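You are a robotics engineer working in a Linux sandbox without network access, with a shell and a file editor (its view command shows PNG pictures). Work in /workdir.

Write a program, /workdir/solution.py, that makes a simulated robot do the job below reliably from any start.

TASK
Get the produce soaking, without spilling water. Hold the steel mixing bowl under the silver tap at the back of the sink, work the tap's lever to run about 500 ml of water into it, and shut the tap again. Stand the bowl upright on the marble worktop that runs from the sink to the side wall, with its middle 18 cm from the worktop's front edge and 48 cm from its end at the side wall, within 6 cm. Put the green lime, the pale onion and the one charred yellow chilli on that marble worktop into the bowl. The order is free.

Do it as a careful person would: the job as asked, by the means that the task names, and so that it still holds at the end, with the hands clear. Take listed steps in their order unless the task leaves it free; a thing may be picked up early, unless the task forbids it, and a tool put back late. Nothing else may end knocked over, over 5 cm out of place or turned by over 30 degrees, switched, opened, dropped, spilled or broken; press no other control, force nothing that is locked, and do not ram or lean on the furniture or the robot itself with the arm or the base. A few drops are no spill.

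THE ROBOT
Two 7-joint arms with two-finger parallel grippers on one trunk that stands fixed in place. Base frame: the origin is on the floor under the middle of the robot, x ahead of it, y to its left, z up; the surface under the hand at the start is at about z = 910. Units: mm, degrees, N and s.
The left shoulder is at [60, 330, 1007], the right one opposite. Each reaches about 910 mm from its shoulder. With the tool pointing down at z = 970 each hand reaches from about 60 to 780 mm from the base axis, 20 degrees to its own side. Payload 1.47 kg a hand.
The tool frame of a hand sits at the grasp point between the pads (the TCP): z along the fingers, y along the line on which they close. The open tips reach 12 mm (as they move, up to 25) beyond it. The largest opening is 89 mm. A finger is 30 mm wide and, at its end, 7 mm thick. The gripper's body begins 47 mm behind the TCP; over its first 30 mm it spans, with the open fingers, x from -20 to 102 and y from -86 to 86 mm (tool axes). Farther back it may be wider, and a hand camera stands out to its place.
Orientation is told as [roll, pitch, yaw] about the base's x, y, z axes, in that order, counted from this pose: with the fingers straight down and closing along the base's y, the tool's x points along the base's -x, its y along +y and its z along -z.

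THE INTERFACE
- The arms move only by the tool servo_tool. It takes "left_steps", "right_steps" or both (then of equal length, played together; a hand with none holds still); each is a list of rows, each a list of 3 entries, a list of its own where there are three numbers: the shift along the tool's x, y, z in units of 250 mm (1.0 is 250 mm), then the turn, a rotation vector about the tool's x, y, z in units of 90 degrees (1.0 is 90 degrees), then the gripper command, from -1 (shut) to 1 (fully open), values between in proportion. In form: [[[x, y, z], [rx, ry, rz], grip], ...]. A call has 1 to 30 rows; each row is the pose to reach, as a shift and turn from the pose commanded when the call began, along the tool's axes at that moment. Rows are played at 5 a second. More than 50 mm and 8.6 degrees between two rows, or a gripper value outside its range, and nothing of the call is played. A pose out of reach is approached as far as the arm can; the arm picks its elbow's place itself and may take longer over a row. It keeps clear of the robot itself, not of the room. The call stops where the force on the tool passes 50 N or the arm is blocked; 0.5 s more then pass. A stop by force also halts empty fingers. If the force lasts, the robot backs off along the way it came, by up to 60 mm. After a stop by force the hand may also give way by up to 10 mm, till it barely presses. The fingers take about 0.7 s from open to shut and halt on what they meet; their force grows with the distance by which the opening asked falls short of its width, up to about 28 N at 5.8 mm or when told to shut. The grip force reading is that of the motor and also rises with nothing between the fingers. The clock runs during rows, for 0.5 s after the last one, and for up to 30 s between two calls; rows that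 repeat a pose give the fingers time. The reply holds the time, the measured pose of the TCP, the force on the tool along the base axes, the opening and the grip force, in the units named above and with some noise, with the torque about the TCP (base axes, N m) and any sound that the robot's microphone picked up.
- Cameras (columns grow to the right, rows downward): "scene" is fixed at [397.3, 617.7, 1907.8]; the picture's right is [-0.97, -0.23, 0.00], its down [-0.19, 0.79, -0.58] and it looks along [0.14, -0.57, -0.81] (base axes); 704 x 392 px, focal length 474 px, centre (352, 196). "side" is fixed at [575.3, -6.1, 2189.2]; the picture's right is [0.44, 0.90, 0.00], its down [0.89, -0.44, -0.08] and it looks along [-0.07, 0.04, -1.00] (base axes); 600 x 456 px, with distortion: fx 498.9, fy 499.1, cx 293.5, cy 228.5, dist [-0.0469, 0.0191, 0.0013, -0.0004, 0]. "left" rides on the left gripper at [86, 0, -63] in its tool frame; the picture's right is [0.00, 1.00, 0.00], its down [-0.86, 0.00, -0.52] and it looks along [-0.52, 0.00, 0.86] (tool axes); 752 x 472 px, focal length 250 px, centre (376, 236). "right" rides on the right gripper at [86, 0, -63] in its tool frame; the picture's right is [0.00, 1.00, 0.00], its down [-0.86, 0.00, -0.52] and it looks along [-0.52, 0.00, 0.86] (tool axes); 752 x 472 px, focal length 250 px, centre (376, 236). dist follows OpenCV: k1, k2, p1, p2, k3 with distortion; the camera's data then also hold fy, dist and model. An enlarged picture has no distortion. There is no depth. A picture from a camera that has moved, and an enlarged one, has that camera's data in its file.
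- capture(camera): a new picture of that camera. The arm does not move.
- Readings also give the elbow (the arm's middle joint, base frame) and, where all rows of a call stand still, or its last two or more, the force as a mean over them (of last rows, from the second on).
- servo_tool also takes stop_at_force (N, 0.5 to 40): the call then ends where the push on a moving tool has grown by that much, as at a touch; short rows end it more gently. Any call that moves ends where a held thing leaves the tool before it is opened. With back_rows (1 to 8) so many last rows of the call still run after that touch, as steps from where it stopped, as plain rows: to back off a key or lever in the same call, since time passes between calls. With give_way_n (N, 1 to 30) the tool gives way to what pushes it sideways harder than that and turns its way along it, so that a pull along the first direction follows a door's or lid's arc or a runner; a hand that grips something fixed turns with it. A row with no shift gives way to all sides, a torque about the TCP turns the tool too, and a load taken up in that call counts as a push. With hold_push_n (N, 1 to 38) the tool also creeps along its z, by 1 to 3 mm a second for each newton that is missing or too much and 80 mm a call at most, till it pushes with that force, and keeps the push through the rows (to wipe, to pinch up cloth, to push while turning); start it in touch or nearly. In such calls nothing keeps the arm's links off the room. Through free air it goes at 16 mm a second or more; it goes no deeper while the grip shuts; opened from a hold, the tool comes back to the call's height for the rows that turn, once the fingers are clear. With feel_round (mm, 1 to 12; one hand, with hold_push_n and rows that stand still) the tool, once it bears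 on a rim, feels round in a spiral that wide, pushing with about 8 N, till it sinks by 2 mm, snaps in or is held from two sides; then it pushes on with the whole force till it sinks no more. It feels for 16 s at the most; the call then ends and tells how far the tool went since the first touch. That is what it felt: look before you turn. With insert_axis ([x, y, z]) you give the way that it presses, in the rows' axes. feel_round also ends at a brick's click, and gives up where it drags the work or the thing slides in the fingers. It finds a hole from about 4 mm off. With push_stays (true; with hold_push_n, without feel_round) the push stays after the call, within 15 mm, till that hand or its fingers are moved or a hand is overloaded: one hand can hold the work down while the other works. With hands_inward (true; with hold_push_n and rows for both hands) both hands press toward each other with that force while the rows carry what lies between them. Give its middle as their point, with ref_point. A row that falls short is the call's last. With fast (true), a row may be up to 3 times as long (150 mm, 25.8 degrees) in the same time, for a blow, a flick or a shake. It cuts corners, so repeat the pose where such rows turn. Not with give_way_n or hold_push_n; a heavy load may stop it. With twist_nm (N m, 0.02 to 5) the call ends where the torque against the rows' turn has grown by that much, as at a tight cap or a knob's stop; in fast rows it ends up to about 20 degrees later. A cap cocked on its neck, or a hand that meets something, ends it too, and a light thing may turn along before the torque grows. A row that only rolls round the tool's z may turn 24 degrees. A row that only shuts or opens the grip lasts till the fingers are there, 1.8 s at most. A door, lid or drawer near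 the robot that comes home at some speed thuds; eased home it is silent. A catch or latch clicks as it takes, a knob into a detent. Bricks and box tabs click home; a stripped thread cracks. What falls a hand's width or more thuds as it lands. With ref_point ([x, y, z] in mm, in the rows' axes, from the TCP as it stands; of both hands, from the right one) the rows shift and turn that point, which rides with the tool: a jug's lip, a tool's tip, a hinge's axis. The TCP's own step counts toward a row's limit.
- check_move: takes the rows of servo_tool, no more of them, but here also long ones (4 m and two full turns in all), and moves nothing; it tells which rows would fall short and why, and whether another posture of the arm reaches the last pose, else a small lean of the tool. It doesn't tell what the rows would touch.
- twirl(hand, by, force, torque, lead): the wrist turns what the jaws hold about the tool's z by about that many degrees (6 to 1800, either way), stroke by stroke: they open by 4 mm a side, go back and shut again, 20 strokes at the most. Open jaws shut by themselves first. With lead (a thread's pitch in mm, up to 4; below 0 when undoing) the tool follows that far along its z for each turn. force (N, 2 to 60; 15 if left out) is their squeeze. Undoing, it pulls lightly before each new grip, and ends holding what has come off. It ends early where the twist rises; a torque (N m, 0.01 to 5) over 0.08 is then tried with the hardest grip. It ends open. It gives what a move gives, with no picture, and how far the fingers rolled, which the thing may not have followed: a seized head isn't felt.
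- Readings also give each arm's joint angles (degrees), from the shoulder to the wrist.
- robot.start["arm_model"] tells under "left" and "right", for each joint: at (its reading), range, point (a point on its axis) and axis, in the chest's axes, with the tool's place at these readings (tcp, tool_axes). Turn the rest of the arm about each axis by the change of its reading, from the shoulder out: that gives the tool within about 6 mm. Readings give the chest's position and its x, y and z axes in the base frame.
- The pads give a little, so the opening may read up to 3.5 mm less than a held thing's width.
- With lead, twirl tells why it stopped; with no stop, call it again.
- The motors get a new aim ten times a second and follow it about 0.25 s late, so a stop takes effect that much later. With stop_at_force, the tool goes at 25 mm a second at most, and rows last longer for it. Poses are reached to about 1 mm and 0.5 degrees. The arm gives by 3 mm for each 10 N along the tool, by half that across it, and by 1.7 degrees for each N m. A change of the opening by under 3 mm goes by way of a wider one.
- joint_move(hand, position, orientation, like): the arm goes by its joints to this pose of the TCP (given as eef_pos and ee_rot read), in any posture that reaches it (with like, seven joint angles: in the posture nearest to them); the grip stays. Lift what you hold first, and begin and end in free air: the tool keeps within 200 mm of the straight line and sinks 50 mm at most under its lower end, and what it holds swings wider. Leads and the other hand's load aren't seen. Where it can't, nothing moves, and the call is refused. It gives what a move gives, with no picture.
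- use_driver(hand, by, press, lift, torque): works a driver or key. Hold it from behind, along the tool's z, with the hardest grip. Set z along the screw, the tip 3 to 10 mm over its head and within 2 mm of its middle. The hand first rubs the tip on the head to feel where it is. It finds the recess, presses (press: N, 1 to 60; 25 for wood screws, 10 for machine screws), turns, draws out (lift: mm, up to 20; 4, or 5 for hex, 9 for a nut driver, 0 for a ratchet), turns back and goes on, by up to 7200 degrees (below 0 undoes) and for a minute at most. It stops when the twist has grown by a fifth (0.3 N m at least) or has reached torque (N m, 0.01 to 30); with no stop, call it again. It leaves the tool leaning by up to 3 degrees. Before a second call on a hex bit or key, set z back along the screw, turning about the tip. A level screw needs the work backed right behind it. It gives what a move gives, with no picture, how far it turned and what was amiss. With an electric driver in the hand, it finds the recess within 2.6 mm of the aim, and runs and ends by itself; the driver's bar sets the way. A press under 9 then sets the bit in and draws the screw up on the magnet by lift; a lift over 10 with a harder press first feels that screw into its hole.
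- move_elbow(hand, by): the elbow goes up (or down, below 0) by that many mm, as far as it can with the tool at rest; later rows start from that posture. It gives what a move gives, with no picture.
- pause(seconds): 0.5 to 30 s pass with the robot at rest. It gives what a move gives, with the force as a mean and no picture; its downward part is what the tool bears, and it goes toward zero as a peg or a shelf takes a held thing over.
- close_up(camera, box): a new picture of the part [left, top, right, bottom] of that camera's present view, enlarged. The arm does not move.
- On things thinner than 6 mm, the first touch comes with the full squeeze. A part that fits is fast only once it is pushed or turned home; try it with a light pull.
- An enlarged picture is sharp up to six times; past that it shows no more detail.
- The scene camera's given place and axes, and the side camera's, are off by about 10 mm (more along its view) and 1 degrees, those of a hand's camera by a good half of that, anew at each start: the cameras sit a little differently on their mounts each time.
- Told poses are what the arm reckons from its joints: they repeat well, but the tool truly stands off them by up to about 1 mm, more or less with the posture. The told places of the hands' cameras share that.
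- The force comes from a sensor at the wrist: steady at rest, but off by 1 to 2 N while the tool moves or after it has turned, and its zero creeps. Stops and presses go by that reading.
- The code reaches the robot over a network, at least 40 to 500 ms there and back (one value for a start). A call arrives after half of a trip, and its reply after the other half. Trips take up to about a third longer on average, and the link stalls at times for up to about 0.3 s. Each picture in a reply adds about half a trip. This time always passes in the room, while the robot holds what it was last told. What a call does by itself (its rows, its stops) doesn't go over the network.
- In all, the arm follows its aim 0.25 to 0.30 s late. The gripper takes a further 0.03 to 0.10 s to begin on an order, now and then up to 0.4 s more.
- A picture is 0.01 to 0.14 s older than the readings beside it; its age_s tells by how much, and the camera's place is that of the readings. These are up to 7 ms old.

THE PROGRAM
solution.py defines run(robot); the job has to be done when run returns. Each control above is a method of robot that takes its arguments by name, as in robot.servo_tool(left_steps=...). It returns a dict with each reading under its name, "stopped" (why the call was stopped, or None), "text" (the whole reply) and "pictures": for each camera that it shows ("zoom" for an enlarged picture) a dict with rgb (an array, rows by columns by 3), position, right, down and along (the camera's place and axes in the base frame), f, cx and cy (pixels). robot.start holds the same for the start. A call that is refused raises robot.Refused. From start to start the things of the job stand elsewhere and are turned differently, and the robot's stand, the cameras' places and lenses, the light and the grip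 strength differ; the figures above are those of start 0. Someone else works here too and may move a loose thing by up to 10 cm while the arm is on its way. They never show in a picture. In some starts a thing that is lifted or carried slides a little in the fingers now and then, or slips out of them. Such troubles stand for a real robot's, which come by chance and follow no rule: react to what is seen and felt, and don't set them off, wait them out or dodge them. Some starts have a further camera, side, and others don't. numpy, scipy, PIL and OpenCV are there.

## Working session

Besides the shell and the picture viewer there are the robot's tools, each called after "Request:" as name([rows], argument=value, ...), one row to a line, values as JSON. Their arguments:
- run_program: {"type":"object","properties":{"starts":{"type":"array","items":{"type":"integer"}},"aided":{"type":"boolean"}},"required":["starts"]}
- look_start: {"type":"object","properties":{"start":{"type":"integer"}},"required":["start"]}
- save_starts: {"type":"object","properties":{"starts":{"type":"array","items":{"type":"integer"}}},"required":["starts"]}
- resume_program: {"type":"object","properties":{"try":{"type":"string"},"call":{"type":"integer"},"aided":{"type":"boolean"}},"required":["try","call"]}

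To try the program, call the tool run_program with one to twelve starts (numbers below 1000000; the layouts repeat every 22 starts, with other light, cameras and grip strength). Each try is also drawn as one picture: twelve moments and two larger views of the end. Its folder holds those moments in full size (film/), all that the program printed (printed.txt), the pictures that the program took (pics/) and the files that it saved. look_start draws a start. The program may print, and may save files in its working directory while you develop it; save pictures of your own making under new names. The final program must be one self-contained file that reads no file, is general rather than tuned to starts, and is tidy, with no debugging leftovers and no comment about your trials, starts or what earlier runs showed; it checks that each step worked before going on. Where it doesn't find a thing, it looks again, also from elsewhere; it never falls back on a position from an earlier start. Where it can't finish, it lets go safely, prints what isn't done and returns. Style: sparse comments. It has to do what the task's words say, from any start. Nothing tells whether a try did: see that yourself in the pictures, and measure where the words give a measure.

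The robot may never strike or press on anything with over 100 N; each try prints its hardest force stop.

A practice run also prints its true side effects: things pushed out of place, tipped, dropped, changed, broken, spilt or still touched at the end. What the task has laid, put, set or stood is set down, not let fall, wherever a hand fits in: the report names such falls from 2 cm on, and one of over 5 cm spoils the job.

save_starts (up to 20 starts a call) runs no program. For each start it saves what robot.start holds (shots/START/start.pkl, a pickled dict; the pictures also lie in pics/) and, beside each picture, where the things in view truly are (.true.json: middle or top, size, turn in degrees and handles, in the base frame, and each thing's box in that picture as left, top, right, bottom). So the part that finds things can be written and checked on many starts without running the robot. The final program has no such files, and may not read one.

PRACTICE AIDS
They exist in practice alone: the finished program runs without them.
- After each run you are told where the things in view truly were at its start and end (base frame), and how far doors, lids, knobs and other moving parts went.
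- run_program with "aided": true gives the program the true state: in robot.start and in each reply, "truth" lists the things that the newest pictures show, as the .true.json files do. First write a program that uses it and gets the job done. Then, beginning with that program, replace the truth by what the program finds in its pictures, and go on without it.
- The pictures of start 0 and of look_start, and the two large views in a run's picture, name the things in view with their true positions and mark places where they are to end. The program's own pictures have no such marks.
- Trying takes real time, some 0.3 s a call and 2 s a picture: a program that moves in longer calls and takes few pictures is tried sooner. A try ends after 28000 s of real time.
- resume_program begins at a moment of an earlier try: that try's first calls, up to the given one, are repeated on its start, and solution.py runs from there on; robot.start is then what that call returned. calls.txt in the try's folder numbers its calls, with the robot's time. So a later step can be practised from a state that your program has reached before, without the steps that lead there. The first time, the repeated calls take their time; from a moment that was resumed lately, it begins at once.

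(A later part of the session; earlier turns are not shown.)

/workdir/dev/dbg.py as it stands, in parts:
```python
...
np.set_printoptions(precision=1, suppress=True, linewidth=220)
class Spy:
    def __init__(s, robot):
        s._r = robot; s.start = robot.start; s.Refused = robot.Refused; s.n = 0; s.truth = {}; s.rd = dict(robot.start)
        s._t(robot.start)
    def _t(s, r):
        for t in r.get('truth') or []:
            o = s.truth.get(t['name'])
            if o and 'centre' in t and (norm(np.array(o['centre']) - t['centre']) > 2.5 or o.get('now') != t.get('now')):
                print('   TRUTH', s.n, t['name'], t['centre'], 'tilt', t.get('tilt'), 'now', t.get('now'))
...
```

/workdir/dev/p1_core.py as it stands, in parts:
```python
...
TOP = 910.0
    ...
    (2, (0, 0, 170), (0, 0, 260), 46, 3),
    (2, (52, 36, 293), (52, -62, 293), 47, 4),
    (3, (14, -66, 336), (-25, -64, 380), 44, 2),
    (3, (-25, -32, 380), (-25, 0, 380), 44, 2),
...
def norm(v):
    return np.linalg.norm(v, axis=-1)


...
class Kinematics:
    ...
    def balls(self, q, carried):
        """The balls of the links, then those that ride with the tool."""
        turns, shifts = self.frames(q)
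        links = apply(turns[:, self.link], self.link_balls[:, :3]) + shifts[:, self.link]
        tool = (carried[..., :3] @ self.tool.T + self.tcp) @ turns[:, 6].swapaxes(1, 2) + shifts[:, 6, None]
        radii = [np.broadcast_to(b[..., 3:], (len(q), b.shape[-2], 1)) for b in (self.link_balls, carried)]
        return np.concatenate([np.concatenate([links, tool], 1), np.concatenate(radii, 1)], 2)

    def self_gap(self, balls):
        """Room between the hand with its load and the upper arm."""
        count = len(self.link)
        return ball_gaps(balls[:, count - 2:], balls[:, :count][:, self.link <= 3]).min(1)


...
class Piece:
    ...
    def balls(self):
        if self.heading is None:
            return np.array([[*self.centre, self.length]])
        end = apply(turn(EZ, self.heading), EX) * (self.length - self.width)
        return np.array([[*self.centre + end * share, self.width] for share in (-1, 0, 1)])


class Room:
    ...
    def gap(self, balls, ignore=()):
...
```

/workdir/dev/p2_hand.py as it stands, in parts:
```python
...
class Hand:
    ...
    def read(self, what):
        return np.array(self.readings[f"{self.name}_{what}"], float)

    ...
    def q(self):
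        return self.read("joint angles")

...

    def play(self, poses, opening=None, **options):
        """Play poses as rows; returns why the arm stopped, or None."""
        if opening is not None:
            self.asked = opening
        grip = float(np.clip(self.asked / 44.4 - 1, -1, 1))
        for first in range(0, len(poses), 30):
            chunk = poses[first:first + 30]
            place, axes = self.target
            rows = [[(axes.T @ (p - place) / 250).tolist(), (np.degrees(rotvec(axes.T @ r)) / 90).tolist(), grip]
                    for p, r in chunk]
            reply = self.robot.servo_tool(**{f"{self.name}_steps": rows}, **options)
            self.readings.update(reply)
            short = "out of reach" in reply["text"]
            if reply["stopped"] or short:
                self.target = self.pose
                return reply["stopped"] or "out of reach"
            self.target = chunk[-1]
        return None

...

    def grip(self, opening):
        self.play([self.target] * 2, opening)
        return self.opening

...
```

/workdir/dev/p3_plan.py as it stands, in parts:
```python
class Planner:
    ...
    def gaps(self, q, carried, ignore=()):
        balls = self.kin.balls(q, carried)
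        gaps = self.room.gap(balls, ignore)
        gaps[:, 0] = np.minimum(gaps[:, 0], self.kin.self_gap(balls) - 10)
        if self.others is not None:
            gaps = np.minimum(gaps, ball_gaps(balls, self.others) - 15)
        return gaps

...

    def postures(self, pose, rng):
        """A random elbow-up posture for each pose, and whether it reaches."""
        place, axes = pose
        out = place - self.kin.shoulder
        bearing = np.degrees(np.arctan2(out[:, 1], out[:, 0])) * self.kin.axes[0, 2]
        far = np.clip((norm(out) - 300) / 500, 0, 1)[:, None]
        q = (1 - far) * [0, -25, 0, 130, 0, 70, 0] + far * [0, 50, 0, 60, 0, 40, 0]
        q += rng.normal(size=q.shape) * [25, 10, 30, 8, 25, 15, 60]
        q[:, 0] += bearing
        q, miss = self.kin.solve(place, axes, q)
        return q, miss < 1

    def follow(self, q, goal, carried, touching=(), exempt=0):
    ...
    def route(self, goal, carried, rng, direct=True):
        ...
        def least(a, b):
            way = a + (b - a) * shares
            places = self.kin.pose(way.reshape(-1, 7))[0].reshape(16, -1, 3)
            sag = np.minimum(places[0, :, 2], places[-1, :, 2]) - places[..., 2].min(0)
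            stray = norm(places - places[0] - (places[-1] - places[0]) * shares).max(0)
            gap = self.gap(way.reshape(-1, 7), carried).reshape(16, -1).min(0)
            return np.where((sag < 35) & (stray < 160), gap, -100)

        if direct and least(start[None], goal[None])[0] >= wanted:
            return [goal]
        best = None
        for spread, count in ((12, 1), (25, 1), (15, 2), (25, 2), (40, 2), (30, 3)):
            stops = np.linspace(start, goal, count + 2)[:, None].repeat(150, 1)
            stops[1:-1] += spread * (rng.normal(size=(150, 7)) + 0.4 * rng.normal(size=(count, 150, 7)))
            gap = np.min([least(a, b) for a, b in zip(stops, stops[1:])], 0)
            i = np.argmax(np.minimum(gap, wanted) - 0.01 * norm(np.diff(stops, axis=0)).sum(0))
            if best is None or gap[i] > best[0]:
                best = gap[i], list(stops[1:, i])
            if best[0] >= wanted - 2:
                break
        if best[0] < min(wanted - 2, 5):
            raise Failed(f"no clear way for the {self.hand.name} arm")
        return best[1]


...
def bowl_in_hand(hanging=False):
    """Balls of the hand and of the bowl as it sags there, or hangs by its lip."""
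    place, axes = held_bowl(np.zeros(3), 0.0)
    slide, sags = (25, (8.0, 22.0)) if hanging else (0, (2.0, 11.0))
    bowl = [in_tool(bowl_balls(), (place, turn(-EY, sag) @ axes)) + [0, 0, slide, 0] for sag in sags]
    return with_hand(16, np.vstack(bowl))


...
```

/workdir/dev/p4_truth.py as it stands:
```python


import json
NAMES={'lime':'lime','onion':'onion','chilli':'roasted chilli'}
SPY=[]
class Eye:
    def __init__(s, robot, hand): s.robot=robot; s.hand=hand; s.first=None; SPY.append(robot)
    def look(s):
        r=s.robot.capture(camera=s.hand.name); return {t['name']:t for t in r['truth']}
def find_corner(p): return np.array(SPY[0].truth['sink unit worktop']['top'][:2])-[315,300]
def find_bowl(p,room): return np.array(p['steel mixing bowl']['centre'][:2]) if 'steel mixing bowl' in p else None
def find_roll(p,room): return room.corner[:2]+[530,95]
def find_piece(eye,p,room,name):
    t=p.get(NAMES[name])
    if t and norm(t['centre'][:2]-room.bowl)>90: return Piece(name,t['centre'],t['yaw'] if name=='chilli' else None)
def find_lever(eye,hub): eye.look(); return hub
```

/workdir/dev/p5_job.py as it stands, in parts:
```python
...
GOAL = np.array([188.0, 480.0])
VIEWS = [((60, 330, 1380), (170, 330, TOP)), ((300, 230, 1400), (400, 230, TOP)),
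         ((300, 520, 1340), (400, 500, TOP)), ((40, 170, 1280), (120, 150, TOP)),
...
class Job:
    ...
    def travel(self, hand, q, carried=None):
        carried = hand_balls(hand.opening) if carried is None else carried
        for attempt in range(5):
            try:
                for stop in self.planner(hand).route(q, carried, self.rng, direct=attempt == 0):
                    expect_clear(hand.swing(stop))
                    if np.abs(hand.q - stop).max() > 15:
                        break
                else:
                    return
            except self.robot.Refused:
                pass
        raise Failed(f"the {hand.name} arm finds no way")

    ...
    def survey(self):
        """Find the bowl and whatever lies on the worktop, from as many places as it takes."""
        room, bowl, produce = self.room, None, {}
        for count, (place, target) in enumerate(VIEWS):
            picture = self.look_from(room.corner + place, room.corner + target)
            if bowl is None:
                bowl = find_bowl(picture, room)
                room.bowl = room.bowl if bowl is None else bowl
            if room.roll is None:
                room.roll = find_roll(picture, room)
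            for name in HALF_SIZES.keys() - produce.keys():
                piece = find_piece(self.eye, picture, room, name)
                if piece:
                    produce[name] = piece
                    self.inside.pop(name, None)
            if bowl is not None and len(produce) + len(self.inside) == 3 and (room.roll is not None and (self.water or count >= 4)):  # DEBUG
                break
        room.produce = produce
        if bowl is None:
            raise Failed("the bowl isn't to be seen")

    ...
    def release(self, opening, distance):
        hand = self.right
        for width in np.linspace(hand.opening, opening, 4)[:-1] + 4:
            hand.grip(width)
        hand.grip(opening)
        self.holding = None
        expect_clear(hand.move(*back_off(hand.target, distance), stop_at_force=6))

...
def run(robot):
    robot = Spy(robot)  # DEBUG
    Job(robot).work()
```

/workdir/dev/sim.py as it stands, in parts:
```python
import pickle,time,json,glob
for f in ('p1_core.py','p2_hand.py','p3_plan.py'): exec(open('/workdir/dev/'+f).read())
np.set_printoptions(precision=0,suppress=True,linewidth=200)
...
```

```bash
cd /workdir/dev && python3 - <<'E'
def sub(f,*pairs):
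    s=open(f).read()
    for a,b in pairs:
        assert a in s,a
        s=s.replace(a,b)
    open(f,'w').write(s)
open('ed.py','w').write('''def sub(f,*pairs):
    s=open(f).read()
    for a,b in pairs:
        assert a in s,a
        s=s.replace(a,b)
    open(f,'w').write(s)
''')
sub('p1_core.py',("(2, (52, 36, 293), (52, -62, 293), 47, 4)","(2, (52, 40, 293), (52, -72, 293), 49, 4)"),("(3, (14, -66, 336), (-25, -64, 380), 44, 2)","(3, (14, -70, 336), (-25, -64, 380), 46, 2)"))
sub('p2_hand.py',('''        if opening is not None:
            self.asked = opening
        grip = float(np.clip(self.asked / 44.4 - 1, -1, 1))
''','''        openings = np.broadcast_to(self.asked if opening is None else opening, len(poses))
        self.asked = openings[-1]
        grips = np.clip(openings / 44.4 - 1, -1, 1).tolist()
'''),("for p, r in chunk]","for (p, r), grip in zip(chunk, grips[first:])]"),
('''    def grip(self, opening):
        self.play([self.target] * 2, opening)
''','''    def grip(self, *openings):
        self.play([self.target] * len(openings), openings)
'''))
sub('p3_plan.py',("(0, (2.0, 11.0))","(0, (0.0, 11.0))"),
('''    def postures(self''','''    def swings_well(self, q):
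        """A joint move may end with the wrist flipped where that stands over the shoulder."""
        wrist = self.kin.balls(q, np.zeros((0, 4)))[:, np.argmax(self.kin.link == 5)]
        return (norm(wrist[:, :2] - self.kin.shoulder[:2]) > 110) & (q[:, 5] > 8)

    def postures(self'''),
("return q, miss < 1\n","return q, (miss < 1) & self.swings_well(q)\n"),
("            gap = np.min([least(a, b) for a, b in zip(stops, stops[1:])], 0)\n","            gap = np.min([least(a, b) for a, b in zip(stops, stops[1:])], 0)\n            gap[~np.all([self.swings_well(q) for q in stops[1:-1]], 0)] = -100\n"),
("self.kin.self_gap(balls) - 10)","self.kin.self_gap(balls) - 5)"))
sub('p5_job.py',("if np.abs(hand.q - stop).max() > 15:","if not hand.stands_like(stop):"),
('''        for width in np.linspace(hand.opening, opening, 4)[:-1] + 4:
            hand.grip(width)
        hand.grip(opening)
''','''        hand.grip(hand.opening + 3, hand.opening + 8, hand.opening + 15, opening)
'''),
("(self.water or count >= 4)","(self.robot.n > 22 or count >= 4)"),
("((60, 330, 1380), (170, 330, TOP))","((110, 330, 1380), (200, 330, TOP))"))
sub('p2_hand.py',('''    def play(self''','''    def stands_like(self, q):
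        here, there = self.kin.balls(np.array([self.q, q]), np.zeros((0, 4)))[:, self.kin.link > 1]
        return norm(here - there).max() < 25

    def play(self'''))
sub('p4_truth.py',("def find_roll(p,room): return room.corner[:2]+[530,95]","def find_roll(p,room): return np.array(p['kitchen roll']['centre'][:2]) if 'kitchen roll' in p else (room.corner[:2]+[530,95] if SPY[0].n>9 else None)"))
E
echo 'cd /workdir/dev; cat p1_core.py p2_hand.py p3_plan.py p4_truth.py dbg.py p5_job.py > ../solution.py' > mkt.sh; sh mkt.sh; sed -i 's/^    Job(robot).work()/    Job(robot).work()\n    print("\\n" * 40)  # DEBUG/' p5_job.py; sh mkt.sh
```

```text
(no output)
```

Request:
run_program(starts=[1,13,14,9], aided=true)

```text
start 1: the program ran to its end; ended at 292 s after 119 calls; force stops 0; side effects: none; picture: runs/014_start1/film.png
truly, at the start (base frame, mm): steel mixing bowl middle [573.0, -246.0, 972.0], turned -92.0 degrees; sink unit worktop top [685.0, -320.0, 910.0], turned -90.0 degrees; roasted chilli middle [534.0, -562.0, 920.0], turned 76.0 degrees; lime middle [699.0, -491.0, 934.0]; onion middle [886.0, -274.0, 949.0], turned 88.0 degrees
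truly, at the end (base frame, mm): steel mixing bowl middle [554.0, -135.0, 972.0], turned -79.0 degrees; sink unit worktop top [685.0, -320.0, 910.0], turned -90.0 degrees; roasted chilli middle [585.0, -151.0, 927.0], turned 133.0 degrees; lime middle [522.0, -111.0, 938.0]; onion middle [542.0, -174.0, 957.0], turned 144.0 degrees
truly, parts that move: tap spout turns from 0 (shut) to 60 (open) degrees: 0 at the start, 0 to 0 on the way, 0 at the end; tap lever turns from 0 (shut) to 40 (open) degrees: 0 at the start, 0 to 11.1 on the way, -0 at the end
1043] F [0.5, 0.0, 0.0] T [0.0, 0.06, 0.01] o 88.8 0.1 q [ 10  42 -14  59  21  49 -21] dq 0
 #102 capture right
 #103 servo r t259.2 p [ 853 -281 1014] F [0.5, 0.1, 0.1] T [-0.02, 0.06, 0.01] o 88.8 0.0 q [  9  46 -14  56  22  47 -20]
 #104 capture right
 #105 servo r t263.7 p [ 883 -274  949] F [0.2, 0.4, -0.1] T [-0.04, 0.02, -0.03] o 88.8 0.1 q [  8  59 -12  44  22  46 -19]
 #106 capture right
 #107 servo r t267.3 p [ 884 -274  950] F [0.06, 0.36, 0.06] T [-0.02, 0.01, -0.02] o 72.5 24.8 q [  8  59 -12  43  22  46 -18]
 #108 servo r t268.8 p [ 884 -274  961] F [0.0, 0.3, -1.8] T [-0.03, -0.01, -0.02] o 72.5 25.1 q [  7  60 -12  40  21  48 -18]
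   TRUTH 108 onion [887.0, -273.0, 960.0] tilt 0 now None
 #109 servo r t271.0 p [ 840 -285 1041] F [-0.1, 0.1, -2.0] T [-0.02, -0.03, -0.02] o 72.5 24.4 q [  9  42 -13  58  20  49 -20]
   TRUTH 109 onion [842.0, -284.0, 1040.0] tilt 0 now None
drop onion 19 [-17.8 -32.7   0. ] -14 1 -7 [ 29.2  15.4  -6.6  72.7  -8.4 101.3 -45.1]
 #110 joint r t273.6 p [ 670 -102 1181] F [0.3, 0.4, -2.5] T [-0.01, 0.04, -0.01] o 72.5 24.9 q [ 27  21  -8  63   2  73 -33] dq 4
   TRUTH 110 onion [672.0, -99.0, 1180.0] tilt 19 now None
 #111 joint r t275.3 p [ 536 -167 1112] F [0.1, 0.3, -2.4] T [-0.06, 0.04, 0.01] o 72.5 24.9 q [ 29  16  -7  73  -8 101 -45] dq 0
   TRUTH 111 onion [537.0, -166.0, 1110.0] tilt 47 now None
 #112 capture right
 #113 servo r t278.0 p [ 537 -166 1048] F [-0.1, 0.2, -1.6] T [-0.02, -0.02, 0.01] o 72.5 24.6 q [ 29  13  -6  87  -8  90 -43]
   TRUTH 113 onion [538.0, -164.0, 1046.0] tilt 47 now None
 #114 servo r t282.9 p [ 538 -166  960] F [0.3, 0.1, -0.1] T [-0.01, 0.02, -0.01] o 72.5 24.8 q [ 28  14  -6  99  -9  76 -41] stopped in row 3 (right hand): the force on the tool changed by as much as was asked; the commanded pose now lies on the row's line, as far along as t
   TRUTH 114 onion [538.0, -164.0, 957.0] tilt 47 now None
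 #115 servo r t284.2 p [ 537 -166  960] F [0.31, 0.27, -0.16] T [-0.06, 0.05, -0.01] o 86.8 0.0 q [ 28  14  -6 100  -9  76 -41]
   TRUTH 115 onion [542.0, -174.0, 957.0] tilt 38 now None
 #116 servo r t287.6 p [ 536 -167 1113] F [0.2, 0.4, -0.6] T [-0.09, 0.04, -0.01] o 86.8 0.0 q [ 28  16  -5  72  -9 102 -45]
 #117 capture right
view [-0. -0. -0.] 91 [ 29.2 -40.3 -12.4 117.3 -19.6  61.9  15.9]
 #118 joint r t290.7 p [ 458 -293 1276] F [0.0, 0.4, -0.4] T [-0.05, -0.02, -0.04] o 86.8 0.1 q [ 27 -40 -11 117 -18  61  15] dq 2
 #119 capture right

start 13: the program ran to its end; ended at 237 s after 117 calls; force stops 0; side effects: none; picture: runs/014_start13/film.png
truly, at the start (base frame, mm): steel mixing bowl middle [646.0, -214.0, 972.0], turned -92.0 degrees; sink unit worktop top [685.0, -320.0, 910.0], turned -90.0 degrees; roasted chilli middle [545.0, -472.0, 920.0], turned -15.0 degrees; lime middle [723.0, -519.0, 934.0]; onion middle [934.0, -278.0, 949.0], turned 49.0 degrees
truly, at the end (base frame, mm): steel mixing bowl middle [552.0, -139.0, 972.0], turned -82.0 degrees; sink unit worktop top [685.0, -320.0, 910.0], turned -90.0 degrees; roasted chilli middle [549.0, -171.0, 925.0], turned 55.0 degrees; lime middle [566.0, -99.0, 938.0]; onion middle [510.0, -134.0, 957.0], turned 56.0 degrees
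truly, parts that move: tap spout turns from 0 (shut) to 60 (open) degrees: 0 at the start, 0 to 0 on the way, 0 at the end; tap lever turns from 0 (shut) to 40 (open) degrees: 0 at the start, 0 to 12.7 on the way, -0 at the end
-275 1038] F [-1.6, 0.5, 3.7] T [-0.03, 0.23, -0.04] o 88.4 0.0 q [  1  41   5  69 -19  24  23] dq 1
 #100 capture right
 #101 servo r t211.6 p [ 887 -276 1012] F [-1.5, 0.6, 3.9] T [-0.04, 0.27, -0.04] o 88.4 0.2 q [  1  47   5  63 -18  24  23]
 #102 capture right
 #103 servo r t215.4 p [ 931 -277  950] F [-0.4, 0.6, 0.3] T [-0.06, -0.01, -0.06] o 88.4 0.1 q [  2  67   5  38 -17  29  20]
 #104 capture right
 #105 servo r t217.2 p [ 931 -278  950] F [-0.3, 0.09, 0.3] T [-0.01, -0.01, -0.01] o 72.4 27.8 q [  2  67   5  38 -17  29  19]
 #106 servo r t218.4 p [ 931 -278  961] F [-0.5, 0.3, -2.1] T [-0.03, -0.1, -0.04] o 72.4 27.7 q [  2  67   6  36 -16  31  18]
   TRUTH 106 onion [934.0, -277.0, 960.0] tilt 1 now None
 #107 servo r t220.4 p [ 869 -276 1039] F [-0.7, 0.1, -1.7] T [-0.01, -0.08, -0.01] o 72.4 27.4 q [  1  41   5  69 -18  24  22]
   TRUTH 107 onion [872.0, -274.0, 1037.0] tilt 1 now None
drop onion 16 [-36.4   0.7   0. ] -11 1 -5 [ 43.   14.7 -28.7  75.   11.8 101.5  31.5]
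 #108 joint r t222.8 p [ 700 -107 1179] F [-0.3, -0.3, -2.5] T [0.04, -0.11, 0.02] o 72.0 26.0 q [26 20 -5 69 -9 62 28] dq 0
   TRUTH 108 onion [703.0, -106.0, 1177.0] tilt 17 now None
 #109 joint r t224.5 p [ 516 -138 1112] F [-0.7, -1.5, -4.8] T [0.26, 0.01, -0.06] o 72.0 25.8 q [ 41  14 -26  75  11 101  32] dq 2
   TRUTH 109 onion [517.0, -137.0, 1109.0] tilt 59 now None
 #110 capture right
 #111 servo r t226.3 p [ 516 -138 1048] F [0.0, -2.2, -4.7] T [0.34, 0.07, -0.06] o 72.0 26.2 q [ 42  12 -25  89  10  90  32]
   TRUTH 111 onion [517.0, -137.0, 1044.0] tilt 59 now None
 #112 servo r t230.8 p [ 517 -138  960] F [0.4, 0.1, -0.1] T [0.01, 0.0, 0.0] o 72.0 26.3 q [ 41  13 -24 101  11  76  30] stopped in row 3 (right hand): the force on the tool changed by as much as was asked; the commanded pose now lies on the row's line, as far along as t
   TRUTH 112 onion [517.0, -137.0, 957.0] tilt 59 now None
 #113 servo r t231.9 p [ 517 -138  960] F [0.14, 0.12, -0.13] T [-0.01, 0.01, 0.0] o 86.0 0.0 q [ 42  13 -24 101  11  76  30]
   TRUTH 113 onion [510.0, -136.0, 957.0] tilt 49 now None
 #114 servo r t235.1 p [ 516 -139 1113] F [-0.1, 0.1, -0.5] T [-0.01, 0.0, -0.01] o 86.0 0.0 q [ 38  14 -23  75  10 101  33]
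 #115 capture right
view [-0. -0. -0.] 91 [ 29.2 -40.3 -12.4 117.3 -19.6  61.9  15.9]
 #116 joint r t237.3 p [ 458 -292 1276] F [-0.5, 2.6, 2.8] T [-0.3, 0.22, -0.25] o 86.0 0.1 q [ 28 -40 -12 117 -18  62  15] dq 1
 #117 capture right

start 14: the program ran to its end; ended at 232 s after 119 calls; force stops 0; side effects: none; picture: runs/014_start14/film.png
truly, at the start (base frame, mm): steel mixing bowl middle [566.0, -94.0, 972.0], turned -93.0 degrees; sink unit worktop top [635.0, -270.0, 910.0], turned -90.0 degrees; roasted chilli middle [409.0, -383.0, 920.0], turned 166.0 degrees; lime middle [639.0, -435.0, 934.0]; onion middle [624.0, -530.0, 949.0], turned -99.0 degrees
truly, at the end (base frame, mm): steel mixing bowl middle [506.0, -91.0, 972.0], turned -91.0 degrees; sink unit worktop top [635.0, -270.0, 910.0], turned -90.0 degrees; roasted chilli middle [500.0, -129.0, 929.0], turned -118.0 degrees; lime middle [522.0, -53.0, 938.0]; onion middle [480.0, -83.0, 952.0], turned -59.0 degrees; sponge middle [530.0, 650.0, 926.0]; tap spout middle [797.0, 318.0, 1182.0], turned to 0.0 degrees (shut 0.0, open 60.0)
truly, parts that move: tap spout turns from 0 (shut) to 60 (open) degrees: 0 at the start, 0 to 0 on the way, 0 at the end; tap lever turns from 0 (shut) to 40 (open) degrees: 0 at the start, 0 to 11.6 on the way, -0 at the end
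-492 1014] F [-0.3, -0.2, 0.0] T [0.02, -0.03, 0.01] o 88.4 0.1 q [  2  16  -6  96 -38  68 -81]
 #104 capture right
 #105 servo r t208.4 p [ 624 -528  949] F [0.3, -0.1, 0.0] T [0.02, 0.03, -0.02] o 88.4 0.0 q [ -1  21  -8 100 -40  58 -79]
 #106 capture right
 #107 servo r t210.2 p [ 624 -527  950] F [-0.01, 0.04, 0.02] T [0.0, 0.04, 0.0] o 73.3 28.2 q [ -1  20  -8 100 -40  58 -79]
 #108 servo r t211.2 p [ 624 -528  962] F [-0.1, 0.1, -1.9] T [-0.03, 0.01, 0.0] o 73.3 27.3 q [ -1  20  -8 100 -39  59 -80]
   TRUTH 108 onion [624.0, -530.0, 961.0] tilt 0 now None
 #109 servo r t213.0 p [ 620 -477 1041] F [-0.2, -0.3, -1.6] T [0.05, -0.02, 0.02] o 73.3 27.7 q [  3  15  -5  93 -37  72 -82]
   TRUTH 109 onion [620.0, -480.0, 1040.0] tilt 0 now None
drop onion 17 [-35.9   3.9   0. ] 25 1 -5 [  43.5   19.1  -29.8   70.6   24.9  112.3 -143.2]
 #110 joint r t216.4 p [ 530 -204 1122] F [-0.3, 0.4, -1.7] T [-0.05, -0.05, 0.03] o 73.3 28.7 q [  28   13  -20   75   10  102 -122] dq 3
   TRUTH 110 onion [530.0, -205.0, 1120.0] tilt 47 now None
 #111 joint r t217.6 p [ 471  -87 1112] F [-0.5, 0.8, -1.4] T [-0.07, -0.1, 0.08] o 73.3 27.8 q [  41   18  -26   71   24  112 -142] dq 3
   TRUTH 111 onion [471.0, -88.0, 1110.0] tilt 61 now None
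 #112 capture right
 #113 servo r t219.3 p [ 471  -89 1046] F [-0.6, 0.1, -2.2] T [-0.01, -0.06, 0.05] o 73.3 28.0 q [  42   16  -25   85   22  100 -145]
   TRUTH 113 onion [471.0, -89.0, 1044.0] tilt 62 now None
 #114 servo r t223.9 p [471 -88 958] F [0.2, -0.2, 0.2] T [0.01, 0.03, 0.0] o 73.3 28.1 q [  42   17  -23   97   22   87 -149] stopped in row 3 (right hand): the force on the tool changed by as much as was asked; the commanded pose now lies on the row's line, as far along as t
   TRUTH 114 onion [471.0, -89.0, 956.0] tilt 62 now None
 #115 servo r t224.9 p [471 -88 958] F [0.0, 0.0, 0.04] T [0.02, -0.01, 0.0] o 87.1 0.5 q [  42   17  -23   97   22   87 -149]
   TRUTH 115 onion [473.0, -79.0, 954.0] tilt 61 now None
 #116 servo r t228.2 p [ 472  -88 1112] F [0.0, 0.1, -0.3] T [-0.01, 0.01, 0.01] o 87.1 0.2 q [  37   18  -21   71   22  112 -141]
   TRUTH 116 lime [522.0, -53.0, 938.0] tilt None now None
   TRUTH 116 onion [480.0, -83.0, 952.0] tilt 71 now None
 #117 capture right
view [-0. -1.  0.] 81 [-26.6 -51.5  18.9 120.   27.6  69.2 -19.9]
 #118 joint r t231.6 p [ 408 -248 1276] F [0.5, 0.2, 0.1] T [0.01, 0.07, -0.08] o 87.1 0.0 q [-24 -51  18 120  25  68 -18] dq 2
 #119 capture right

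start 9: the program ran to its end; ended at 287 s after 114 calls; force stops 0; side effects: none; picture: runs/014_start9/film.png
truly, at the start (base frame, mm): steel mixing bowl middle [731.0, -92.0, 972.0], turned -5.0 degrees; sink unit worktop top [685.0, -220.0, 910.0], turned -90.0 degrees; roasted chilli middle [692.0, -291.0, 920.0], turned 111.0 degrees; lime middle [486.0, -279.0, 934.0]; onion middle [579.0, -356.0, 949.0], turned 100.0 degrees
truly, at the end (base frame, mm): steel mixing bowl middle [549.0, -43.0, 972.0], turned 10.0 degrees; sink unit worktop top [685.0, -220.0, 910.0], turned -90.0 degrees; lime middle [512.0, -23.0, 938.0]; onion middle [574.0, -72.0, 955.0], turned -111.0 degrees; sponge middle [580.0, 700.0, 926.0]
truly, parts that move: tap spout turns from 0 (shut) to 60 (open) degrees: 0 at the start, 0 to 0 on the way, -0 at the end; tap lever turns from 0 (shut) to 40 (open) degrees: 0 at the start, 0 to 12.4 on the way, 0.3 at the end; sink unit cupboard door turns from 0 (shut) to 94 (open) degrees: 0 at the start, 0 to 0 on the way, 0 at the end
  25.4  94.8  61.8] 2277
 #96 joint r t247.3 p [ 695 -295 1032] F [-2.0, -0.9, 1.8] T [0.06, -0.24, 0.11] o 59.3 0.0 q [ 18  43 -33  49  24  95  63] dq 2
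 #97 capture right
 #98 servo r t249.5 p [ 694 -294 1005] F [-2.1, -1.1, 2.2] T [0.08, -0.25, 0.12] o 59.3 0.1 q [ 21  40 -34  59  23  88  61]
 #99 capture right
 #100 servo r t254.0 p [ 692 -291  938] F [0.2, 0.1, 0.1] T [-0.01, 0.04, 0.0] o 59.3 0.0 q [ 24  39 -33  72  23  76  60]
 #101 capture right
 #102 servo r t257.0 p [ 692 -292  938] F [0.05, 0.08, 0.1] T [-0.02, 0.02, 0.0] o 31.2 20.8 q [ 24  39 -33  72  23  76  60]
 #103 servo r t258.5 p [ 692 -291  950] F [-0.2, 0.0, -0.3] T [-0.01, -0.02, -0.01] o 31.2 20.8 q [ 24  39 -33  70  23  78  60]
   TRUTH 103 roasted chilli [692.0, -290.0, 932.0] tilt 4 now None
 #104 servo r t260.8 p [ 694 -295 1033] F [-0.1, 0.3, -0.2] T [-0.04, -0.01, -0.01] o 30.8 19.6 q [ 18  41 -32  52  22  93  62]
   TRUTH 104 roasted chilli [694.0, -294.0, 1015.0] tilt 8 now None
drop chilli 22 [16.5 35.9  0. ] -7 5 -8 [ 15.8  23.3  20.1  66.1  -1.7  86.2 165.5]
 #105 joint r t264.1 p [ 618 -271 1109] F [1.7, 0.9, -1.6] T [-0.01, 0.23, -0.02] o 30.8 20.0 q [  7  26 -11  59  18 102 122] dq 0
   TRUTH 105 roasted chilli [617.0, -268.0, 1091.0] tilt 5 now None
 #106 joint r t267.1 p [ 566  -10 1107] F [1.9, 1.4, -2.2] T [-0.1, 0.24, -0.05] o 30.8 20.5 q [ 16  23  19  67  -1  86 165] dq 1
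   TRUTH 106 roasted chilli [567.0, -8.0, 1089.0] tilt 6 now None
 #107 capture right
 #108 servo r t270.8 p [ 565   -8 1043] F [1.8, 1.4, -2.3] T [-0.1, 0.21, -0.05] o 30.8 20.0 q [ 16  21  19  80   0  74 164]
   TRUTH 108 roasted chilli [566.0, -6.0, 1025.0] tilt 6 now None
 #109 servo r t275.6 p [565  -9 950] F [-0.1, -0.4, 1.3] T [0.01, -0.01, 0.0] o 30.8 20.0 q [ 16  22  18  94   0  60 163]
   TRUTH 109 roasted chilli [565.0, -7.0, 935.0] tilt 19 now None
   TRUTH 109 lime [509.0, -23.0, 938.0] tilt None now None
 #110 servo r t277.1 p [565  -8 949] F [0.04, 0.08, 0.39] T [-0.02, 0.03, 0.0] o 45.2 0.0 q [ 16  22  17  93   0  60 163]
   TRUTH 110 roasted chilli [564.0, -7.0, 929.0] tilt 23 now None
 #111 servo r t280.8 p [ 565   -8 1108] F [0.3, 0.1, 0.2] T [-0.02, 0.05, 0.0] o 45.2 0.0 q [ 18  23  17  66   0  86 165]
 #112 capture right
view [-0.  1.  1.] 111 [ -8.6 -37.2  21.2 113.8   5.8  59.9   9.4]
 #113 joint r t286.2 p [ 458 -190 1277] F [-4.0, -0.7, 2.1] T [-0.04, -0.22, 0.22] o 45.2 0.1 q [ -8 -37  21 114   5  60  10] dq 1
 #114 capture right
```

```bash
cd /workdir; grep -E "TROUBLE|WATER|leant|REFUSED|dq [0-9]{2}" runs/014*/printed.txt | cut -c1-250
```

```text
runs/014_start1/printed.txt: #6 joint r t14.1 p [ 651 -109 1236] F [-0.1, 0.2, 0.4] T [-0.03, 0.02, -0.01] o 88.8 0.0 q [ 16   3   9  88 -20  49  23] dq 12
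runs/014_start1/printed.txt:WATER 508.97999999999996
runs/014_start13/printed.txt: #6 joint r t12.1 p [ 652 -108 1236] F [-4.0, -2.3, 5.2] T [0.24, 0.09, 0.25] o 88.8 0.0 q [ 16   4   9  87 -21  50  23] dq 12
runs/014_start13/printed.txt:WATER 497.75999999999993
runs/014_start14/printed.txt:WATER 496.73999999999995
runs/014_start9/printed.txt:WATER 509.99999999999994
```

```bash
cd /workdir/dev && python3 - <<'E'
from ed import sub
sub('dbg.py',("class Spy:","import builtins\n_log = open('log.txt', 'w')\ndef print(*a, **k): builtins.print(*a, file=_log, flush=True)\nclass Spy:"))
sub('p5_job.py',('    print("\\n" * 40)  # DEBUG\n',''))
E
sh mkt.sh
```

```text
(no output)
```

Request:
run_program(starts=[2,3,4,5,6,7,8,10,11,12,15,16], aided=true)

```text
start 2: the program ran to its end; ended at 250 s after 128 calls; force stops 0; side effects: none; picture: runs/015_start2/film.png
truly, at the start (base frame, mm): steel mixing bowl middle [592.0, -130.0, 972.0], turned -90.0 degrees; sink unit worktop top [685.0, -320.0, 910.0], turned -90.0 degrees; roasted chilli middle [461.0, -337.0, 920.0], turned -17.0 degrees; lime middle [821.0, -212.0, 934.0]; onion middle [793.0, -332.0, 949.0], turned 94.0 degrees
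truly, at the end (base frame, mm): steel mixing bowl middle [554.0, -143.0, 972.0], turned -66.0 degrees; sink unit worktop top [685.0, -320.0, 910.0], turned -90.0 degrees; roasted chilli middle [525.0, -125.0, 924.0], turned -11.0 degrees; lime middle [585.0, -115.0, 939.0]; onion middle [569.0, -177.0, 955.0], turned -155.0 degrees; sponge middle [580.0, 600.0, 926.0]
truly, parts that move: tap spout turns from 0 (shut) to 60 (open) degrees: 0 at the start, 0 to 0 on the way, 0 at the end; tap lever turns from 0 (shut) to 40 (open) degrees: 0 at the start, 0 to 13.3 on the way, -0 at the end

start 3: the program ran to its end; ended at 264 s after 129 calls; force stops 0; side effects: none; picture: runs/015_start3/film.png
truly, at the start (base frame, mm): steel mixing bowl middle [541.0, -80.0, 972.0], turned -90.0 degrees; sink unit worktop top [635.0, -270.0, 910.0], turned -90.0 degrees; roasted chilli middle [458.0, -486.0, 920.0], turned -62.0 degrees; lime middle [785.0, -230.0, 934.0]; onion middle [589.0, -437.0, 949.0], turned -118.0 degrees
truly, at the end (base frame, mm): steel mixing bowl middle [507.0, -92.0, 972.0], turned -60.0 degrees; sink unit worktop top [635.0, -270.0, 910.0], turned -90.0 degrees; roasted chilli middle [534.0, -115.0, 929.0], turned -28.0 degrees; lime middle [474.0, -108.0, 938.0]; onion middle [498.0, -53.0, 955.0], turned -168.0 degrees; sponge middle [530.0, 650.0, 926.0]; tap spout middle [797.0, 318.0, 1182.0], turned to 0.0 degrees (shut 0.0, open 60.0)
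truly, parts that move: tap spout turns from 0 (shut) to 60 (open) degrees: 0 at the start, 0 to 0 on the way, 0 at the end; tap lever turns from 0 (shut) to 40 (open) degrees: 0 at the start, 0 to 12.7 on the way, -0 at the end

start 4: the program ran to its end; ended at 241 s after 117 calls; force stops 0; side effects: none; picture: runs/015_start4/film.png
truly, at the start (base frame, mm): steel mixing bowl middle [473.0, -79.0, 972.0], turned -4.0 degrees; sink unit worktop top [635.0, -269.0, 910.0], turned -90.0 degrees; roasted chilli middle [421.0, -403.0, 920.0], turned 12.0 degrees; lime middle [746.0, -192.0, 934.0]; onion middle [717.0, -373.0, 949.0], turned -144.0 degrees
truly, at the end (base frame, mm): steel mixing bowl middle [509.0, -97.0, 972.0], turned -12.0 degrees; sink unit worktop top [635.0, -269.0, 910.0], turned -90.0 degrees; roasted chilli middle [519.0, -130.0, 924.0], turned 49.0 degrees; lime middle [477.0, -115.0, 938.0]; onion middle [522.0, -63.0, 955.0], turned 98.0 degrees; sponge middle [530.0, 650.0, 926.0]; tap spout middle [797.0, 318.0, 1182.0], turned to 0.0 degrees (shut 0.0, open 60.0)
truly, parts that move: tap spout turns from 0 (shut) to 60 (open) degrees: 0 at the start, 0 to 0 on the way, 0 at the end; tap lever turns from 0 (shut) to 40 (open) degrees: 0 at the start, 0 to 12.8 on the way, 0 at the end

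start 5: the program ran to its end; ended at 309 s after 130 calls; force stops 0; side effects: none; picture: runs/015_start5/film.png
truly, at the start (base frame, mm): steel mixing bowl middle [499.0, -125.0, 972.0], turned -99.0 degrees; sink unit worktop top [635.0, -319.0, 910.0], turned -90.0 degrees; roasted chilli middle [470.0, -509.0, 920.0], turned -58.0 degrees; lime middle [748.0, -337.0, 934.0]; onion middle [839.0, -293.0, 949.0], turned -15.0 degrees
truly, at the end (base frame, mm): steel mixing bowl middle [506.0, -149.0, 972.0], turned -112.0 degrees; sink unit worktop top [635.0, -319.0, 910.0], turned -90.0 degrees; roasted chilli middle [482.0, -121.0, 927.0], turned -19.0 degrees; lime middle [489.0, -189.0, 938.0]; onion middle [541.0, -163.0, 955.0], turned 134.0 degrees; sponge middle [530.0, 600.0, 926.0]
truly, parts that move: tap spout turns from 0 (shut) to 60 (open) degrees: 0 at the start, 0 to 0 on the way, 0 at the end; tap lever turns from 0 (shut) to 40 (open) degrees: 0 at the start, 0 to 12.9 on the way, -0 at the end

start 6: the program ran to its end; ended at 258 s after 135 calls; force stops 0; side effects: none; picture: runs/015_start6/film.png
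truly, at the start (base frame, mm): steel mixing bowl middle [474.0, -80.0, 972.0], turned -90.0 degrees; sink unit worktop top [635.0, -270.0, 910.0], turned -90.0 degrees; roasted chilli middle [542.0, -433.0, 920.0], turned 45.0 degrees; lime middle [431.0, -433.0, 934.0]; onion middle [643.0, -391.0, 949.0], turned -12.0 degrees
truly, at the end (base frame, mm): steel mixing bowl middle [505.0, -90.0, 972.0], turned -58.0 degrees; sink unit worktop top [635.0, -270.0, 910.0], turned -90.0 degrees; roasted chilli middle [537.0, -105.0, 926.0], turned 136.0 degrees; lime middle [466.0, -99.0, 938.0]; onion middle [502.0, -54.0, 955.0], turned 78.0 degrees; sponge middle [530.0, 650.0, 926.0]; tap spout middle [797.0, 318.0, 1182.0], turned to 0.0 degrees (shut 0.0, open 60.0)
truly, parts that move: tap spout turns from 0 (shut) to 60 (open) degrees: 0 at the start, 0 to 0 on the way, 0 at the end; tap lever turns from 0 (shut) to 40 (open) degrees: 0 at the start, 0 to 11.9 on the way, -0 at the end; sink unit cupboard door turns from 0 (shut) to 94 (open) degrees: 0 at the start, 0 to 0 on the way, 0 at the end

start 7: the program ran to its end; ended at 260 s after 123 calls; force stops 0; side effects: none; picture: runs/015_start7/film.png
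truly, at the start (base frame, mm): steel mixing bowl middle [531.0, -212.0, 972.0], turned -9.0 degrees; sink unit worktop top [635.0, -319.0, 910.0], turned -90.0 degrees; roasted chilli middle [486.0, -532.0, 920.0], turned 79.0 degrees; lime middle [642.0, -534.0, 934.0]; onion middle [847.0, -400.0, 949.0], turned -64.0 degrees; tap spout middle [797.0, 268.0, 1182.0], turned to 0.0 degrees (shut 0.0, open 60.0)
truly, at the end (base frame, mm): steel mixing bowl middle [506.0, -142.0, 972.0], turned -8.0 degrees; sink unit worktop top [635.0, -319.0, 910.0], turned -90.0 degrees; roasted chilli middle [500.0, -175.0, 927.0], turned 84.0 degrees; lime middle [546.0, -143.0, 938.0]; onion middle [487.0, -108.0, 956.0], turned -57.0 degrees; sponge middle [530.0, 600.0, 926.0]
truly, parts that move: tap spout turns from 0 (shut) to 60 (open) degrees: 0 at the start, 0 to 0 on the way, 0 at the end; tap lever turns from 0 (shut) to 40 (open) degrees: 0 at the start, 0 to 12.6 on the way, -0 at the end

start 8: the program ran to its end; ended at 262 s after 119 calls; force stops 0; side effects: none; picture: runs/015_start8/film.png
truly, at the start (base frame, mm): steel mixing bowl middle [696.0, -155.0, 972.0], turned -13.0 degrees; sink unit worktop top [635.0, -320.0, 910.0], turned -90.0 degrees; roasted chilli middle [366.0, -554.0, 920.0], turned 135.0 degrees; lime middle [447.0, -361.0, 934.0]; onion middle [646.0, -461.0, 949.0], turned 125.0 degrees; tap spout middle [797.0, 268.0, 1182.0], turned to 0.0 degrees (shut 0.0, open 60.0)
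truly, at the end (base frame, mm): steel mixing bowl middle [512.0, -151.0, 972.0], turned -1.0 degrees; sink unit worktop top [635.0, -320.0, 910.0], turned -90.0 degrees; roasted chilli middle [539.0, -144.0, 924.0], turned 174.0 degrees; lime middle [474.0, -129.0, 939.0]; onion middle [498.0, -182.0, 953.0], turned -146.0 degrees; sponge middle [530.0, 600.0, 926.0]
truly, parts that move: tap spout turns from 0 (shut) to 60 (open) degrees: 0 at the start, 0 to 0 on the way, 0 at the end; tap lever turns from 0 (shut) to 40 (open) degrees: 0 at the start, 0 to 12.2 on the way, -0 at the end; sink unit cupboard door turns from 0 (shut) to 94 (open) degrees: 0 at the start, 0 to 0 on the way, 0 at the end

start 10: the program ran to its end; ended at 257 s after 118 calls; force stops 0; side effects: roasted chilli was let fall 3 cm into its place; picture: runs/015_start10/film.png
truly, at the start (base frame, mm): steel mixing bowl middle [443.0, -113.0, 972.0], turned -71.0 degrees; sink unit worktop top [635.0, -269.0, 910.0], turned -90.0 degrees; roasted chilli middle [520.0, -510.0, 920.0], turned -61.0 degrees; lime middle [713.0, -385.0, 934.0]; onion middle [655.0, -495.0, 949.0], turned 61.0 degrees
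truly, at the end (base frame, mm): steel mixing bowl middle [505.0, -94.0, 972.0], turned -79.0 degrees; sink unit worktop top [635.0, -269.0, 910.0], turned -90.0 degrees; roasted chilli middle [510.0, -128.0, 928.0], turned -76.0 degrees; lime middle [550.0, -97.0, 938.0]; onion middle [484.0, -67.0, 953.0], turned -78.0 degrees; sponge middle [530.0, 650.0, 926.0]; tap spout middle [797.0, 318.0, 1182.0], turned to 0.0 degrees (shut 0.0, open 60.0)
truly, parts that move: tap spout turns from 0 (shut) to 60 (open) degrees: 0 at the start, 0 to 0 on the way, 0 at the end; tap lever turns from 0 (shut) to 40 (open) degrees: 0 at the start, 0 to 13 on the way, -0 at the end

start 11: the program ran to its end; ended at 224 s after 115 calls; force stops 0; side effects: none; picture: runs/015_start11/film.png
truly, at the start (base frame, mm): steel mixing bowl middle [531.0, -80.0, 972.0], turned -90.0 degrees; sink unit worktop top [635.0, -270.0, 910.0], turned -90.0 degrees; roasted chilli middle [354.0, -338.0, 920.0], turned 100.0 degrees; lime middle [568.0, -327.0, 934.0]; onion middle [797.0, -150.0, 949.0], turned 135.0 degrees
truly, at the end (base frame, mm): steel mixing bowl middle [507.0, -93.0, 972.0], turned -92.0 degrees; sink unit worktop top [635.0, -270.0, 910.0], turned -90.0 degrees; roasted chilli middle [530.0, -113.0, 926.0], turned 138.0 degrees; lime middle [491.0, -53.0, 938.0]; onion middle [474.0, -113.0, 956.0], turned 180.0 degrees; sponge middle [530.0, 650.0, 926.0]; tap spout middle [797.0, 318.0, 1182.0], turned to 0.0 degrees (shut 0.0, open 60.0)
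truly, parts that move: tap spout turns from 0 (shut) to 60 (open) degrees: 0 at the start, 0 to 0 on the way, 0 at the end; tap lever turns from 0 (shut) to 40 (open) degrees: 0 at the start, 0 to 15.8 on the way, -0 at the end; sink unit cupboard door turns from 0 (shut) to 94 (open) degrees: 0 at the start, 0 to 0 on the way, 0 at the end

start 12: the program ran to its end; ended at 248 s after 118 calls; force stops 0; side effects: none; picture: runs/015_start12/film.png
truly, at the start (base frame, mm): steel mixing bowl middle [527.0, -28.0, 972.0], turned 170.0 degrees; sink unit worktop top [635.0, -220.0, 910.0], turned -90.0 degrees; roasted chilli middle [362.0, -353.0, 920.0], turned -28.0 degrees; lime middle [500.0, -388.0, 934.0]; onion middle [843.0, -226.0, 949.0], turned -177.0 degrees
truly, at the end (base frame, mm): steel mixing bowl middle [507.0, -42.0, 972.0], turned 162.0 degrees; sink unit worktop top [635.0, -220.0, 910.0], turned -90.0 degrees; roasted chilli middle [471.0, -46.0, 927.0], turned -1.0 degrees; lime middle [546.0, -21.0, 940.0]; onion middle [527.0, -77.0, 955.0], turned -64.0 degrees; sponge middle [530.0, 700.0, 926.0]; tap spout middle [797.0, 368.0, 1182.0], turned to 0.0 degrees (shut 0.0, open 60.0)
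truly, parts that move: tap spout turns from 0 (shut) to 60 (open) degrees: 0 at the start, 0 to 0 on the way, 0 at the end; tap lever turns from 0 (shut) to 40 (open) degrees: 0 at the start, 0 to 12.2 on the way, -0 at the end

start 15: the program ran to its end; ended at 284 s after 137 calls; force stops 0; side effects: none; picture: runs/015_start15/film.png
truly, at the start (base frame, mm): steel mixing bowl middle [408.0, -103.0, 972.0], turned 25.0 degrees; sink unit worktop top [535.0, -269.0, 910.0], turned -90.0 degrees; roasted chilli middle [361.0, -387.0, 920.0], turned 59.0 degrees; lime middle [248.0, -389.0, 934.0]; onion middle [652.0, -241.0, 949.0], turned -20.0 degrees; tap spout middle [697.0, 318.0, 1182.0], turned to 0.0 degrees (shut 0.0, open 60.0)
truly, at the end (base frame, mm): steel mixing bowl middle [405.0, -93.0, 972.0], turned 26.0 degrees; sink unit worktop top [535.0, -269.0, 910.0], turned -90.0 degrees; roasted chilli middle [444.0, -85.0, 924.0], turned 119.0 degrees; lime middle [365.0, -85.0, 938.0]; onion middle [407.0, -127.0, 954.0], turned 61.0 degrees; sponge middle [430.0, 650.0, 926.0]; tap spout middle [697.0, 318.0, 1182.0], turned to 0.0 degrees (shut 0.0, open 60.0); dish soap block middle [600.0, 655.0, 928.0], turned -90.0 degrees; soap dish middle [600.0, 655.0, 918.0], turned -90.0 degrees
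truly, parts that move: tap spout turns from 0 (shut) to 60 (open) degrees: 0 at the start, 0 to 0 on the way, 0 at the end; tap lever turns from 0 (shut) to 40 (open) degrees: 0 at the start, 0 to 13.3 on the way, -0 at the end; sink unit cupboard door turns from 0 (shut) to 94 (open) degrees: 0 at the start, 0 to 0 on the way, 0 at the end

start 16: the program ran to its end; ended at 263 s after 119 calls; force stops 0; side effects: none; picture: runs/015_start16/film.png
truly, at the start (base frame, mm): steel mixing bowl middle [488.0, -30.0, 972.0], turned -179.0 degrees; sink unit worktop top [635.0, -220.0, 910.0], turned -90.0 degrees; roasted chilli middle [455.0, -276.0, 920.0], turned -44.0 degrees; lime middle [430.0, -411.0, 934.0]; onion middle [556.0, -382.0, 949.0], turned -3.0 degrees
truly, at the end (base frame, mm): steel mixing bowl middle [501.0, -46.0, 972.0], turned 173.0 degrees; sink unit worktop top [635.0, -220.0, 910.0], turned -90.0 degrees; lime middle [477.0, -69.0, 938.0]; onion middle [499.0, -10.0, 954.0], turned -93.0 degrees; sponge middle [530.0, 700.0, 926.0]; tap spout middle [797.0, 368.0, 1182.0], turned to 0.0 degrees (shut 0.0, open 60.0)
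truly, parts that move: tap spout turns from 0 (shut) to 60 (open) degrees: 0 at the start, 0 to 0 on the way, 0 at the end; tap lever turns from 0 (shut) to 40 (open) degrees: 0 at the start, 0 to 11.7 on the way, -0 at the end
```

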